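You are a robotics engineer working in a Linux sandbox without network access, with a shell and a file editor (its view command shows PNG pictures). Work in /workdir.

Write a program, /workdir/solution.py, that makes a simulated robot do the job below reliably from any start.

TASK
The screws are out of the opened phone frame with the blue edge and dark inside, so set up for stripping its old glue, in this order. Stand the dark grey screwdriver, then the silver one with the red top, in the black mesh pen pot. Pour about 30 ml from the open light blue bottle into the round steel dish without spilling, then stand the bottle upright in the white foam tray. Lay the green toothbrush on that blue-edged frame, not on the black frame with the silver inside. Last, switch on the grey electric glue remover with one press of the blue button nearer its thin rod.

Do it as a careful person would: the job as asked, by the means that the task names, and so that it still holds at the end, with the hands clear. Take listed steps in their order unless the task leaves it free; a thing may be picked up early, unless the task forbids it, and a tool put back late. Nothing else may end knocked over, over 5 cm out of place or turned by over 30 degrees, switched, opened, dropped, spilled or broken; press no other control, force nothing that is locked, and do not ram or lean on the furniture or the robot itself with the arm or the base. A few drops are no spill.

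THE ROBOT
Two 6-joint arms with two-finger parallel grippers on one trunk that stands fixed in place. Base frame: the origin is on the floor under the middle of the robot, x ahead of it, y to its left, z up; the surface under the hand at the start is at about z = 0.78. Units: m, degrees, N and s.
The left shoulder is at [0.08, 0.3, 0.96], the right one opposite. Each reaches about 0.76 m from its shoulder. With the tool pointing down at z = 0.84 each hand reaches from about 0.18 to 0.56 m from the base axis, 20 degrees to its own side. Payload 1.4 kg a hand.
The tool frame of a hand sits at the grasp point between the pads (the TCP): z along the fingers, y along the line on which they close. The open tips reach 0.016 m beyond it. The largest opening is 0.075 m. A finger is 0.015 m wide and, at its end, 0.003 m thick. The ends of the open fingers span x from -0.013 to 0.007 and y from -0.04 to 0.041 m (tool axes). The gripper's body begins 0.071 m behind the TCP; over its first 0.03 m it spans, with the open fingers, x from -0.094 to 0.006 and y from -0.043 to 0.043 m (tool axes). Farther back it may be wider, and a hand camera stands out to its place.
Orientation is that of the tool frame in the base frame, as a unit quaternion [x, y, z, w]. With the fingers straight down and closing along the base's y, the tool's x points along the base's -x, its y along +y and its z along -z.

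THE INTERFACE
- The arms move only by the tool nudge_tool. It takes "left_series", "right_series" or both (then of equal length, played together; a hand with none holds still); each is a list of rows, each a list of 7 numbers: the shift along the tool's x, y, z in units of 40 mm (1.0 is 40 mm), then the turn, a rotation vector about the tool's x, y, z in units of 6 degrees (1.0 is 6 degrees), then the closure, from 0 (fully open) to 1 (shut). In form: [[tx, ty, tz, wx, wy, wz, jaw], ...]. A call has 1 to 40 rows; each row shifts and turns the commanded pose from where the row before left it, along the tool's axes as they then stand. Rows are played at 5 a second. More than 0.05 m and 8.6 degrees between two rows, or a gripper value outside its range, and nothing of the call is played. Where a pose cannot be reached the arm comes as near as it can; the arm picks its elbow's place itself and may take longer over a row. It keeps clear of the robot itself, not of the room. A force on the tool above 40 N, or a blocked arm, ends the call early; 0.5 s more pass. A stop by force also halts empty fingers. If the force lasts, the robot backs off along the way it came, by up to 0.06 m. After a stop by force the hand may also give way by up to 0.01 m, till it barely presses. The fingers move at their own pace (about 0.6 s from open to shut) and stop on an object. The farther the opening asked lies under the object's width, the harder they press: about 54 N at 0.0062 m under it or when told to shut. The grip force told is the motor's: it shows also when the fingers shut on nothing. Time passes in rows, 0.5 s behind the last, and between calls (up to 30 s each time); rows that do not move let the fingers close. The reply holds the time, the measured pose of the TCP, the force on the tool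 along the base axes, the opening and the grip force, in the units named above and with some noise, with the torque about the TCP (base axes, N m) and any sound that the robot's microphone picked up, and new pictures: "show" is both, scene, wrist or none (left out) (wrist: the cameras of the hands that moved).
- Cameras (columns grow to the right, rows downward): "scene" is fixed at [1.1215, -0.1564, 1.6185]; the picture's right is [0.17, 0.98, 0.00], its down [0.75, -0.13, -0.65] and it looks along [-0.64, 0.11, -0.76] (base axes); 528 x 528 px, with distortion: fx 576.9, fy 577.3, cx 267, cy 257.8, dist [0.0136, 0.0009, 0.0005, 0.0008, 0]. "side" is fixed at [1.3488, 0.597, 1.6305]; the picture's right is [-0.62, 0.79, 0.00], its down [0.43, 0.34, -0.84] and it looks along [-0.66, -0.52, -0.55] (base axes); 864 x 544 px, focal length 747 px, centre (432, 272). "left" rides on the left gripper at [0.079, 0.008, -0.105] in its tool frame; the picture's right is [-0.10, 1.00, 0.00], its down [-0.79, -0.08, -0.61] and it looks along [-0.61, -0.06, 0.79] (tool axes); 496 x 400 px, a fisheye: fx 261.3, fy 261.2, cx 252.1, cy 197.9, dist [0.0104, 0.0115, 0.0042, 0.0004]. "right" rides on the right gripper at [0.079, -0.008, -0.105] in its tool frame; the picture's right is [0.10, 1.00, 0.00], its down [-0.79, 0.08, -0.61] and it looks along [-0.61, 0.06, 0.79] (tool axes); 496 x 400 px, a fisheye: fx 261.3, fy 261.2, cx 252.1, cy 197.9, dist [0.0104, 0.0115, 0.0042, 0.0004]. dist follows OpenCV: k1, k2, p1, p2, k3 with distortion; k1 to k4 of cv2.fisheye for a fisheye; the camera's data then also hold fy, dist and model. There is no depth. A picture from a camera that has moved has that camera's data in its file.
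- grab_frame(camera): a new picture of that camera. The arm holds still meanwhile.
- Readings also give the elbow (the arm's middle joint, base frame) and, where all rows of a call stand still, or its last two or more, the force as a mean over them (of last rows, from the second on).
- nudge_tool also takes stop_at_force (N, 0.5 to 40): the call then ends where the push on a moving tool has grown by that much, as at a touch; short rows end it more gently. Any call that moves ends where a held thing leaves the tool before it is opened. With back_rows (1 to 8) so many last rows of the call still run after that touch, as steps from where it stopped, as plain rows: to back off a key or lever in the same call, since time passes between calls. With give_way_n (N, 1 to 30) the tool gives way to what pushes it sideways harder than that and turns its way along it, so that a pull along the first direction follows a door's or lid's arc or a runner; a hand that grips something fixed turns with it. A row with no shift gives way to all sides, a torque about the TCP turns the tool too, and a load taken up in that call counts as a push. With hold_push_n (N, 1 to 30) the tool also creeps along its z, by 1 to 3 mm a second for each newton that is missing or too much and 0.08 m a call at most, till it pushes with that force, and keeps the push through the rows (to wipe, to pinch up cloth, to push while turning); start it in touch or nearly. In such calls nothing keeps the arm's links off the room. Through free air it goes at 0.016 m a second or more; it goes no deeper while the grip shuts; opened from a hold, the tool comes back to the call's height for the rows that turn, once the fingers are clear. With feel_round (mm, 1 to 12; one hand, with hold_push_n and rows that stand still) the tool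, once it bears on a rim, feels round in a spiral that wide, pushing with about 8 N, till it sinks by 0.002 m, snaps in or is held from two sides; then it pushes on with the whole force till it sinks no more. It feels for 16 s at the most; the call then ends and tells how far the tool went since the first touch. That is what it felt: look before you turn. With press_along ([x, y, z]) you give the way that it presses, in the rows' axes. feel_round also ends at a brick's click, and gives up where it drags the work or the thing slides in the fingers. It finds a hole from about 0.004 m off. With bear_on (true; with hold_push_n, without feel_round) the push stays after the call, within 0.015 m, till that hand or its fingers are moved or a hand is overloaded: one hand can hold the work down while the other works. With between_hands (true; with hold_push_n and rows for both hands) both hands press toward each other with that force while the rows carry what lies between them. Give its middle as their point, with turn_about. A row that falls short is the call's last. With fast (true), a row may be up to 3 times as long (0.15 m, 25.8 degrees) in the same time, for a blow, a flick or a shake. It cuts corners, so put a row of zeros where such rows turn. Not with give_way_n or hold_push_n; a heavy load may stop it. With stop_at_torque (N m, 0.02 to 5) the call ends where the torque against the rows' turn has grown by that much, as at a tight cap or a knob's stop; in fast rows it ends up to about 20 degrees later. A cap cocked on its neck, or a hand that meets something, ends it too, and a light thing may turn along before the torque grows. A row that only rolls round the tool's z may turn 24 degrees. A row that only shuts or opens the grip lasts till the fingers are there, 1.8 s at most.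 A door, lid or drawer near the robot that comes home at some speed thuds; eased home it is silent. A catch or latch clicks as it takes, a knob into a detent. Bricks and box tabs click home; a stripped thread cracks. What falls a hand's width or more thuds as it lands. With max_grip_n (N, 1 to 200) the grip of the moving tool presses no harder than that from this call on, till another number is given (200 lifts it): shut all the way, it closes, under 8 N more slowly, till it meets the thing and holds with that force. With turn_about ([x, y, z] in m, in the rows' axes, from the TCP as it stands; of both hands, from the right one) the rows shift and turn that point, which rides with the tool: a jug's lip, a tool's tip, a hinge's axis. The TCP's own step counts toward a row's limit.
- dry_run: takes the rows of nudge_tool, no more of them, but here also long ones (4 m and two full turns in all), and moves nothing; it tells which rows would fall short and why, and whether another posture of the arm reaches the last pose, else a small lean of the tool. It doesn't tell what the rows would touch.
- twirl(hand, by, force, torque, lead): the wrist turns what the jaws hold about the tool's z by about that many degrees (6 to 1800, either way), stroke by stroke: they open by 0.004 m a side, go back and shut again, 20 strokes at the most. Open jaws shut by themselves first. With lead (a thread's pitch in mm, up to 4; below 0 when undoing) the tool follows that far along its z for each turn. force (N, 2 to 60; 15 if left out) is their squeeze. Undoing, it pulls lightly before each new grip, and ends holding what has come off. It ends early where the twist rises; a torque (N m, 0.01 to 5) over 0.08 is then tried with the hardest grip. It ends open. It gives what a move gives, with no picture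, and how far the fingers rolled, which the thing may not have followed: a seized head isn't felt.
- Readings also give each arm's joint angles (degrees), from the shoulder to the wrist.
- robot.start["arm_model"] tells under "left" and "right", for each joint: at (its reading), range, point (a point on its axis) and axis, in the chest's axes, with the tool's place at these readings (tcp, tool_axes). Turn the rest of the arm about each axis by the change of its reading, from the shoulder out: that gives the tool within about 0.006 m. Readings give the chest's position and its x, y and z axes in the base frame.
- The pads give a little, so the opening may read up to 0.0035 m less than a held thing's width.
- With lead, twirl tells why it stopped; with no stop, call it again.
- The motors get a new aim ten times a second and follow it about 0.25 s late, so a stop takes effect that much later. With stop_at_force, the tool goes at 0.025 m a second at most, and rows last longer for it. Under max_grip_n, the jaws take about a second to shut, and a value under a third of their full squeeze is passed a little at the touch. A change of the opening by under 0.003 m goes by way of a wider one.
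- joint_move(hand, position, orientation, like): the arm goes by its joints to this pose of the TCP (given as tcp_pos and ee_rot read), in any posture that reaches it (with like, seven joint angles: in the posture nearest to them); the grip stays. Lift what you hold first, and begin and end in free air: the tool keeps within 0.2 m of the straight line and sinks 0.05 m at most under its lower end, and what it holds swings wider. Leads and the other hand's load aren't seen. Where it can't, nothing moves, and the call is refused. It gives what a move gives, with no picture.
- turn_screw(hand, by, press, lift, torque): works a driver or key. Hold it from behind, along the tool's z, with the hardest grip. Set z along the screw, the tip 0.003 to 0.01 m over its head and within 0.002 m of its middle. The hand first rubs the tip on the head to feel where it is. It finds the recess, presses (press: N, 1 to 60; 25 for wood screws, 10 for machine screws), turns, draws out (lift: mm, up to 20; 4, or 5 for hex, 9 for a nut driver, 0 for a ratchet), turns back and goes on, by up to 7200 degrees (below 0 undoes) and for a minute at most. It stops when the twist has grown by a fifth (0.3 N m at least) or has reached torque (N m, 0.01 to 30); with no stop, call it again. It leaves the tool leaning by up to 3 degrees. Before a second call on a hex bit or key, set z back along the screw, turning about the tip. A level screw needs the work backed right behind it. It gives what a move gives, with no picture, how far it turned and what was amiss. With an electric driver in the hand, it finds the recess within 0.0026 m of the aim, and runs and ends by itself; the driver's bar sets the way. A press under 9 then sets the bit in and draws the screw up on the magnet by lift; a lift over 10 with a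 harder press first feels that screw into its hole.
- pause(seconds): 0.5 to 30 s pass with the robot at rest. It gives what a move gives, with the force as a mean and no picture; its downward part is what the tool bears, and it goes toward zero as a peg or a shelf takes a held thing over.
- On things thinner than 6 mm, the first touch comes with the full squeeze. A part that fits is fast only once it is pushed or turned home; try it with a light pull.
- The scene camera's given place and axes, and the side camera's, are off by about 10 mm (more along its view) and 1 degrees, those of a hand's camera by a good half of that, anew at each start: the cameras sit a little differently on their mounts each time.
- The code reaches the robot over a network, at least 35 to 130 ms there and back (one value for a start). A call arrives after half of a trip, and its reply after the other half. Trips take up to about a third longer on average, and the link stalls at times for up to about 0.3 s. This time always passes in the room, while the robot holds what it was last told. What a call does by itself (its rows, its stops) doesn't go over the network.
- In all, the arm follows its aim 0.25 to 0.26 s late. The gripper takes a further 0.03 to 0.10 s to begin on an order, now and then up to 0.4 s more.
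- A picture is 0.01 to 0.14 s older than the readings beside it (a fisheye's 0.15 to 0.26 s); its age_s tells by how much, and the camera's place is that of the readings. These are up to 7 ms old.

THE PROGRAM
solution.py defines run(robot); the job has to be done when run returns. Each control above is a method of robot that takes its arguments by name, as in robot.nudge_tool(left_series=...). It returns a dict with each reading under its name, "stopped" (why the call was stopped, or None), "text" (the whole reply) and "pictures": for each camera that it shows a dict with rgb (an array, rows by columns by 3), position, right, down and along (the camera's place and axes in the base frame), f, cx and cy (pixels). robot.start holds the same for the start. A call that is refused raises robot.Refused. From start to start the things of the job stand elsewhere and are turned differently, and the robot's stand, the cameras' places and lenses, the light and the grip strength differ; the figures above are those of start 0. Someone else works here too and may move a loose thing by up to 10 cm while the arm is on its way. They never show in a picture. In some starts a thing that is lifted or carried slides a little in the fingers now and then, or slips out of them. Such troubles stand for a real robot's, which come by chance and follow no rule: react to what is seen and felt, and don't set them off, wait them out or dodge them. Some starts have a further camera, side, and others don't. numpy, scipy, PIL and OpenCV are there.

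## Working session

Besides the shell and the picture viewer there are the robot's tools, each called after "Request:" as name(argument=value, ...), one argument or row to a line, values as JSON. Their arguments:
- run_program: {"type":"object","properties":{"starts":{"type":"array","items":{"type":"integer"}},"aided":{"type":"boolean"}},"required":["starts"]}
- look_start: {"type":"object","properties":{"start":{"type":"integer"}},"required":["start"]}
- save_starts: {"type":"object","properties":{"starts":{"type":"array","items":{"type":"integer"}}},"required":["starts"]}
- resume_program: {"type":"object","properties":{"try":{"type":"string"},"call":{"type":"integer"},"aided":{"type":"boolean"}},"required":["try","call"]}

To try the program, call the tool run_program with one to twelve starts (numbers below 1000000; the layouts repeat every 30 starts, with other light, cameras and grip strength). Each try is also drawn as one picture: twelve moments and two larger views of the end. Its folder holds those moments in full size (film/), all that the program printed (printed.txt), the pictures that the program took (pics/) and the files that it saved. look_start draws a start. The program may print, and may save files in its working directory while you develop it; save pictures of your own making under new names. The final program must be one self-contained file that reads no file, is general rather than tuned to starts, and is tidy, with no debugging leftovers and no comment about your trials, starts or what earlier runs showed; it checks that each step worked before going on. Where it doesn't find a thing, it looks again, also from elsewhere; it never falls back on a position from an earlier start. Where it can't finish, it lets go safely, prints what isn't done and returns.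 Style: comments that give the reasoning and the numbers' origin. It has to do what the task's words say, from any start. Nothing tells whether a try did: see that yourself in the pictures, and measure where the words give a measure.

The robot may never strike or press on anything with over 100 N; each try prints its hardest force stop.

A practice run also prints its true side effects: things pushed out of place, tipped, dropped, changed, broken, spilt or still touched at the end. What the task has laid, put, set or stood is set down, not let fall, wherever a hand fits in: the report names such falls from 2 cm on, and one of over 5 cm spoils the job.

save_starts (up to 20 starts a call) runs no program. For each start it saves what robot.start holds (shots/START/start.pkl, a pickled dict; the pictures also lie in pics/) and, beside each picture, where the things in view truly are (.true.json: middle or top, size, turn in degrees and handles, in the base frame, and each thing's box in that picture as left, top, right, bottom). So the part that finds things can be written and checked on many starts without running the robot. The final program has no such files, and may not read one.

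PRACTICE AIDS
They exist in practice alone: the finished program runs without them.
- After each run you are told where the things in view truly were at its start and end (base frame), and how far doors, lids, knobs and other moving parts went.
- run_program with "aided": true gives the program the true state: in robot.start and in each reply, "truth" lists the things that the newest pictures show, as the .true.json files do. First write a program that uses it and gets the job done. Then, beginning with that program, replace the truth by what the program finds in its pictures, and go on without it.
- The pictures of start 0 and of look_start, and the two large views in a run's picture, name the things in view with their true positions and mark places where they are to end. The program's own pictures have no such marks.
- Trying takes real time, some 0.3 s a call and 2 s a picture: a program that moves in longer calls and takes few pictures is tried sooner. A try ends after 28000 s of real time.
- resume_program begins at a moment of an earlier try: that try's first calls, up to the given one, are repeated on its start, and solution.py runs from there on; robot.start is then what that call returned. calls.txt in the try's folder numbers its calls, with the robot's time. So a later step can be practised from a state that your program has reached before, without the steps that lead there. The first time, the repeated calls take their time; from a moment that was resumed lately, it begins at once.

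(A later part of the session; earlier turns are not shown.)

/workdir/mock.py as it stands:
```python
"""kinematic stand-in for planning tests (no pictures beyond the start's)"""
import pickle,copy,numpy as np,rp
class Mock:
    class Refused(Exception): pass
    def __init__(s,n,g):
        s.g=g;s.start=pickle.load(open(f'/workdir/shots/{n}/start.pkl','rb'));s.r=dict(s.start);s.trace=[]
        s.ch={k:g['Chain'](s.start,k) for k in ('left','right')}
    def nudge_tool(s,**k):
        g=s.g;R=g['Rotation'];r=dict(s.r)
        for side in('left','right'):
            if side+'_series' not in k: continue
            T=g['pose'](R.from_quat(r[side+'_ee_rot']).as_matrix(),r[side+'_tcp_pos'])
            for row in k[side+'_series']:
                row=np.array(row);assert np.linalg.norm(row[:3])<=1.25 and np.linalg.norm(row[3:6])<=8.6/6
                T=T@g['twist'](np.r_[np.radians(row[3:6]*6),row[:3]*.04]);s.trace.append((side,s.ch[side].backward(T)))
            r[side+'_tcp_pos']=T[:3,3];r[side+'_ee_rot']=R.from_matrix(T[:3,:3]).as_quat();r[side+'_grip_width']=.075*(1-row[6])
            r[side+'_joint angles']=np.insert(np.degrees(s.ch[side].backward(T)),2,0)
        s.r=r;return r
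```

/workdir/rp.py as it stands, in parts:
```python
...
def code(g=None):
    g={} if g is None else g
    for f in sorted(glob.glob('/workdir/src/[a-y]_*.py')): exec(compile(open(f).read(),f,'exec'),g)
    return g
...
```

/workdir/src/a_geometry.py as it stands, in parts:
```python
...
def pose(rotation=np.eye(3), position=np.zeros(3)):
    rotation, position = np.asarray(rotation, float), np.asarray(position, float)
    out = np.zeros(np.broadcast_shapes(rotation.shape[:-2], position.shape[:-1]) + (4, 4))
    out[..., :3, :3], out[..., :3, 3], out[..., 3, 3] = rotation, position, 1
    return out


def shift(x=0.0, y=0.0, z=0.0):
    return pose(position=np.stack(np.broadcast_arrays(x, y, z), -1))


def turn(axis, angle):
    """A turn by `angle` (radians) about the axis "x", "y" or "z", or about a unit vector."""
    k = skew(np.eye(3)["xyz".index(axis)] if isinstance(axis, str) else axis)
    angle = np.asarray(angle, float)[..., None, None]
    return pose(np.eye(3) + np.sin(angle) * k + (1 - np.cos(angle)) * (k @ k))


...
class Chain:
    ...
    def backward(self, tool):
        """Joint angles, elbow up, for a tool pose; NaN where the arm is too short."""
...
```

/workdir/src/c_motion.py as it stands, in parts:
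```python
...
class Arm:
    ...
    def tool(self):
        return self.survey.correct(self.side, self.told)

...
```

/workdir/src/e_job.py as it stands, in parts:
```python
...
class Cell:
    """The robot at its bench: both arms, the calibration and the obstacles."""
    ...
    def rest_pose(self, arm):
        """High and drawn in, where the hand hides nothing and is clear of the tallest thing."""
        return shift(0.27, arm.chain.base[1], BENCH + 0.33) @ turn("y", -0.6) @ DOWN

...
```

```bash
cd /workdir; python3 -c "
import pickle,numpy as np
np.set_printoptions(suppress=True,precision=2,linewidth=200)
for s in range(40):
    d=pickle.load(open(f'shots/{s}/start.pkl','rb'));p=d['pictures']
    print(s,np.array(p['scene']['position']),p['scene']['rgb'].shape[:2],round(p['scene']['f']),np.array(p['side']['position']) if 'side' in p else '-',p['left']['rgb'].shape[:2],round(p['left']['f']),np.array(d['left_tcp_pos']),np.array(d['right_tcp_pos'])) if s<16 or s==19 else 0
d=pickle.load(open('shots/15/start.pkl','rb'));print({k:v for k,v in d.items() if k not in('pictures','arm_model','text')})
"; cat runs/011_start15/out.txt | cut -c1-250 | head -30; cat runs/012_start15/out.txt | tail -5
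```

```text
0 [ 1.12 -0.16  1.62] (528, 528) 577 [1.35 0.6  1.63] (400, 496) 261 [0.4  0.3  0.88] [ 0.39 -0.3   0.88]
1 [1.11 0.21 1.6 ] (528, 528) 493 [ 1.07 -0.72  1.84] (400, 496) 261 [0.4  0.3  0.89] [ 0.4  -0.3   0.88]
2 [ 0.8  -0.46  1.71] (528, 528) 466 [1.28 0.63 1.73] (400, 496) 261 [0.39 0.3  0.89] [ 0.4  -0.3   0.88]
3 [1.   0.19 1.69] (528, 528) 509 [ 1.03 -0.61  1.46] (400, 496) 261 [0.4  0.3  0.89] [ 0.4  -0.3   0.88]
4 [1.12 0.02 1.63] (528, 528) 506 [1.03 0.68 1.86] (400, 496) 261 [0.4  0.3  0.88] [ 0.4  -0.3   0.88]
5 [ 1.28 -0.01  1.41] (528, 528) 501 [ 1.17 -0.74  1.74] (400, 496) 261 [0.4  0.3  0.89] [ 0.4  -0.3   0.88]
6 [ 1.06 -0.03  1.68] (528, 528) 531 [ 0.77 -0.75  1.51] (400, 496) 261 [0.4  0.3  0.89] [ 0.4  -0.3   0.88]
7 [ 1.08 -0.08  1.66] (528, 528) 545 [1.06 0.5  1.96] (400, 496) 261 [0.4  0.3  0.89] [ 0.4  -0.3   0.88]
8 [ 0.96 -0.3   1.71] (528, 528) 481 [0.88 0.32 1.71] (400, 496) 261 [0.4  0.3  0.89] [ 0.39 -0.3   0.88]
9 [0.98 0.2  1.69] (528, 528) 497 [ 1.21 -0.33  1.4 ] (400, 496) 261 [0.4  0.3  0.89] [ 0.4  -0.3   0.88]
10 [1.15 0.07 1.57] (528, 528) 489 [ 1.09 -0.5   1.96] (400, 496) 261 [0.4  0.3  0.89] [ 0.4  -0.3   0.88]
11 [1.22 0.17 1.48] (528, 528) 482 [ 0.89 -0.63  1.51] (400, 496) 261 [0.39 0.3  0.89] [ 0.4  -0.3   0.88]
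12 [ 0.94 -0.53  1.52] (528, 528) 504 [ 1.49 -0.04  1.73] (400, 496) 261 [0.4  0.3  0.89] [ 0.31 -0.3   0.88]
13 [ 1.12 -0.23  1.51] (528, 528) 551 [ 1.69 -0.45  1.94] (400, 496) 261 [0.4  0.3  0.88] [ 0.5  -0.3   0.87]
14 [ 1.06 -0.06  1.68] (528, 528) 540 [ 1.54 -0.06  2.26] (400, 496) 261 [0.4  0.3  0.89] [ 0.4  -0.3   0.88]
15 [1.05 0.15 1.5 ] (528, 528) 433 [ 1.38 -0.63  1.68] (400, 496) 261 [0.25 0.31 0.88] [ 0.25 -0.31  0.88]
19 [ 1.2 -0.2  2. ] (528, 528) 720 [0.93 0.28 1.72] (400, 496) 261 [0.4  0.3  0.89] [ 0.4  -0.3   0.88]
{'stopped': None, 'time': 0.0, 'left_tcp_pos': [0.2489, 0.3139, 0.8801], 'left_ee_rot': [0.124, 0.929, 0.055, 0.345], 'left_ft_force': [-0.4, 0.2, -0.1], 'left_ft_torque': [0.01, 0.07, -0.01], 'left_grip_width': 0.075, 'left_grip_force': 0.1, 'left_joint angles': [0.4, -51.3, 0.0, 163.2, 27.2, 91.2, -15.2], 'left_elbow': [-0.126, 0.301, 1.125], 'right_tcp_pos': [0.2489, -0.3121, 0.8798], 'right_ee_rot': [-0.128, 0.928, -0.049, 0.346], 'right_ft_force': [1.5, -0.7, -0.2], 'right_ft_torque': [0.01, 0.05, 0.06], 'right_grip_width': 0.075, 'right_grip_force': 0.1, 'right_joint angles': [0.0, -51.2, 0.0, 163.2, 27.1, 90.2, -15.7], 'right_elbow': [-0.126, -0.2999, 1.1251], 'chest position': [-0.0024, 0.0086, 0.96], 'chest axes': [[1.0, 0.0001, 0.0028], [-0.0001, 1.0, -0.0098], [-0.0028, 0.0098, 0.9999]]}
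-0.6 [' row 1, 2, 3, 4, 5, 6,', ' row 1, 2, 3, 4, 5, 6,', ' row 1, 2, 3, 4, 5, 6,', ' row 1, 2, 3, 4, 5, 6,', ' row 1, 2, 3, 4, 5, 6,', ' row 1 (row 1: the arm']
-0.3 [' row 2, 3, 4, 5, 6, 7,', ' row 2, 3, 4, 5, 6, 7,', ' row 2, 3, 4, 5, 6, 7,', ' row 2, 3, 4, 5, 6, 7,', ' row 2, 3, 4, 5, 6, 7,', 'ok']
0 [' row 2, 3, 4, 5, 6, 7,', ' row 2, 3, 4, 5, 6, 7,', ' row 2, 3, 4, 5, 6, 7,', ' row 2 (row 2: the arm', 'ok', 'ok']
0.3 ['ok', 'ok', 'ok', 'ok', 'ok', 'ok']
    ~~~~~~~~~^^^^^
  File "solution.py", line 787, in rise
    raise Setback(f"the {arm.side} arm cannot leave its start posture")
<run_path>.Setback: the left arm cannot leave its start posture
```

```bash
cd /workdir; cat src/z_probe.py; python3 - <<'E'
import rp,pickle,numpy as np
g=rp.code();globals().update(g)
import mock
m=mock.Mock(15,g);c=Cell(m)
for arm in c.arms.values():
    print(np.degrees(arm.q),np.degrees(arm.chain.limits.T))
    print('rest',np.degrees(arm.chain.backward(c.rest_pose(arm))))
    for tilt in (-.3,0,.3):
      for ahead in (0,.03,.06):
        raised = pose((turn("y", -tilt) @ arm.tool)[:3, :3], arm.tool[:3, 3] + [ahead,0,0.04])
        print(tilt,ahead,np.degrees(arm.chain.backward(raised)),np.degrees(arm.chain.backward(shift(z=.06)@raised)))
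E
python3 - <<'E'
import pickle
L=pickle.load(open('/workdir/runs/012_start15/log.pkl','rb'))
for n,k,r in L[1:]: print(n,r['text'][:400])
E
```

```text
def exp(robot):
    c=Cell(robot);a=c.arms['right']
    for pit in (-.6,-.3,0,.3):
        o=[]
        for dx in (0,.01,.02,.035,.05,.08):
            goal=pose((turn('y',-pit)@a.tool)[:3,:3],a.tool[:3,3]+[dx,0,.04])
            Ts=np.array([blend(a.tool,goal,p) for p in np.linspace(0,1,11)]);st=inverse(Ts[:-1])@Ts[1:]
            r=robot.dry_run(right_series=np.c_[st[:,:3,3]/.04,np.degrees(rotvec(st))/6,np.zeros(10)].tolist())
            o.append(r['text'][28:50] if 'short' in r['text'] else 'ok')
        P(pit,o)
[  0.4 -51.3 163.2  27.2  91.2 -15.2] [[-148.  -88.    2.  -88.    2. -118.]
 [ 173.  118.  175.   88.  178.  118.]]
rest [  0.032 -27.152  97.704  75.071  90.018   0.022]
-0.3 0 [  0.342 -31.91  141.863  46.365  91.09  -15.252] [  0.342 -31.758 128.136  59.939  91.09  -15.252]
-0.3 0.03 [  0.288 -23.927 137.828  42.416  91.068 -15.301] [  0.288 -24.733 124.604  56.446  91.068 -15.301]
-0.3 0.06 [  0.249 -16.423 133.085  39.654  91.052 -15.337] [  0.249 -17.861 120.343  53.833  91.052 -15.337]
0 0 [  0.49  -52.102 154.249  36.984  91.273 -15.194] [  0.49  -49.757 140.059  48.828  91.273 -15.194]
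0 0.03 [  0.387 -42.105 151.916  29.318  91.206 -15.272] [  0.387 -41.898 138.195  42.832  91.206 -15.272]
0 0.06 [  0.319 -32.754 148.582  23.3    91.161 -15.323] [  0.319 -34.15  135.456  37.821  91.161 -15.323]
0.3 0 [  0.781 -76.675 166.182  32.437  91.615 -15.151] [  0.781 -69.683 152.228  39.399  91.615 -15.151]
0.3 0.03 [  0.548 -62.721 166.033  18.628  91.417 -15.275] [  0.548 -60.266 152.124  30.083  91.417 -15.275]
0.3 0.06 [  0.422 -49.147 164.271   6.815  91.31  -15.341] [  0.422 -50.659 150.87   21.728  91.31  -15.341]
[  0.  -51.2 163.2  27.1  90.2 -15.7] [[-148.  -88.    2.  -88.    2. -118.]
 [ 173.  118.  175.   88.  178.  118.]]
rest [ -0.016 -27.149  97.693  75.079  89.991  -0.004]
-0.3 0 [  0.003 -31.979 141.933  46.321  90.137 -15.745] [  0.003 -31.823 128.201  59.896  90.137 -15.745]
-0.3 0.03 [  0.002 -23.992 137.905  42.361  90.137 -15.746] [  0.002 -24.797 124.677  56.394  90.137 -15.746]
-0.3 0.06 [  0.002 -16.483 133.169  39.589  90.137 -15.746] [  0.002 -17.923 120.424  53.773  90.137 -15.746]
0 0 [  0.004 -52.208 154.323  36.971  90.138 -15.745] [  0.004 -49.849 140.13   48.804  90.138 -15.745]
0 0.03 [  0.003 -42.199 152.002  29.283  90.138 -15.746] [  0.003 -41.985 138.276  42.794  90.138 -15.746]
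0 0.06 [  0.003 -32.836 148.678  23.244  90.137 -15.746] [  0.003 -34.232 135.547  37.77   90.137 -15.746]
0.3 0 [  0.006 -76.852 166.247  32.502  90.141 -15.745] [  0.006 -69.813 152.297  39.413  90.141 -15.745]
0.3 0.03 [  0.005 -62.873 166.121  18.649  90.14  -15.746] [  0.005 -60.389 152.209  30.076  90.14  -15.746]
0.3 0.06 [  0.003 -49.265 164.377   6.785  90.139 -15.746] [  0.003 -50.769 150.969  21.697  90.139 -15.746]
dry_run left hand would fall short: row 1, 2, 3, 4, 5, 6, 7, 8 (row 1: the arm would meet the robot's body; short by 0.028 m and 0.0 degrees; another posture of the arm reaches the last pose)
dry_run left hand would fall short: row 3, 4, 5, 6, 7, 8, 9, 10 (row 3: the arm would meet the robot's body; short by 0.015 m and 3.0 degrees; another posture of the arm reaches the last pose)
dry_run left hand would fall short: row 2, 3, 4, 5, 6, 7, 8, 9, 10, 11, 12 (row 2: the arm would meet the robot's body; short by 0.01 m and 6.0 degrees; another posture of the arm reaches the last pose)
```

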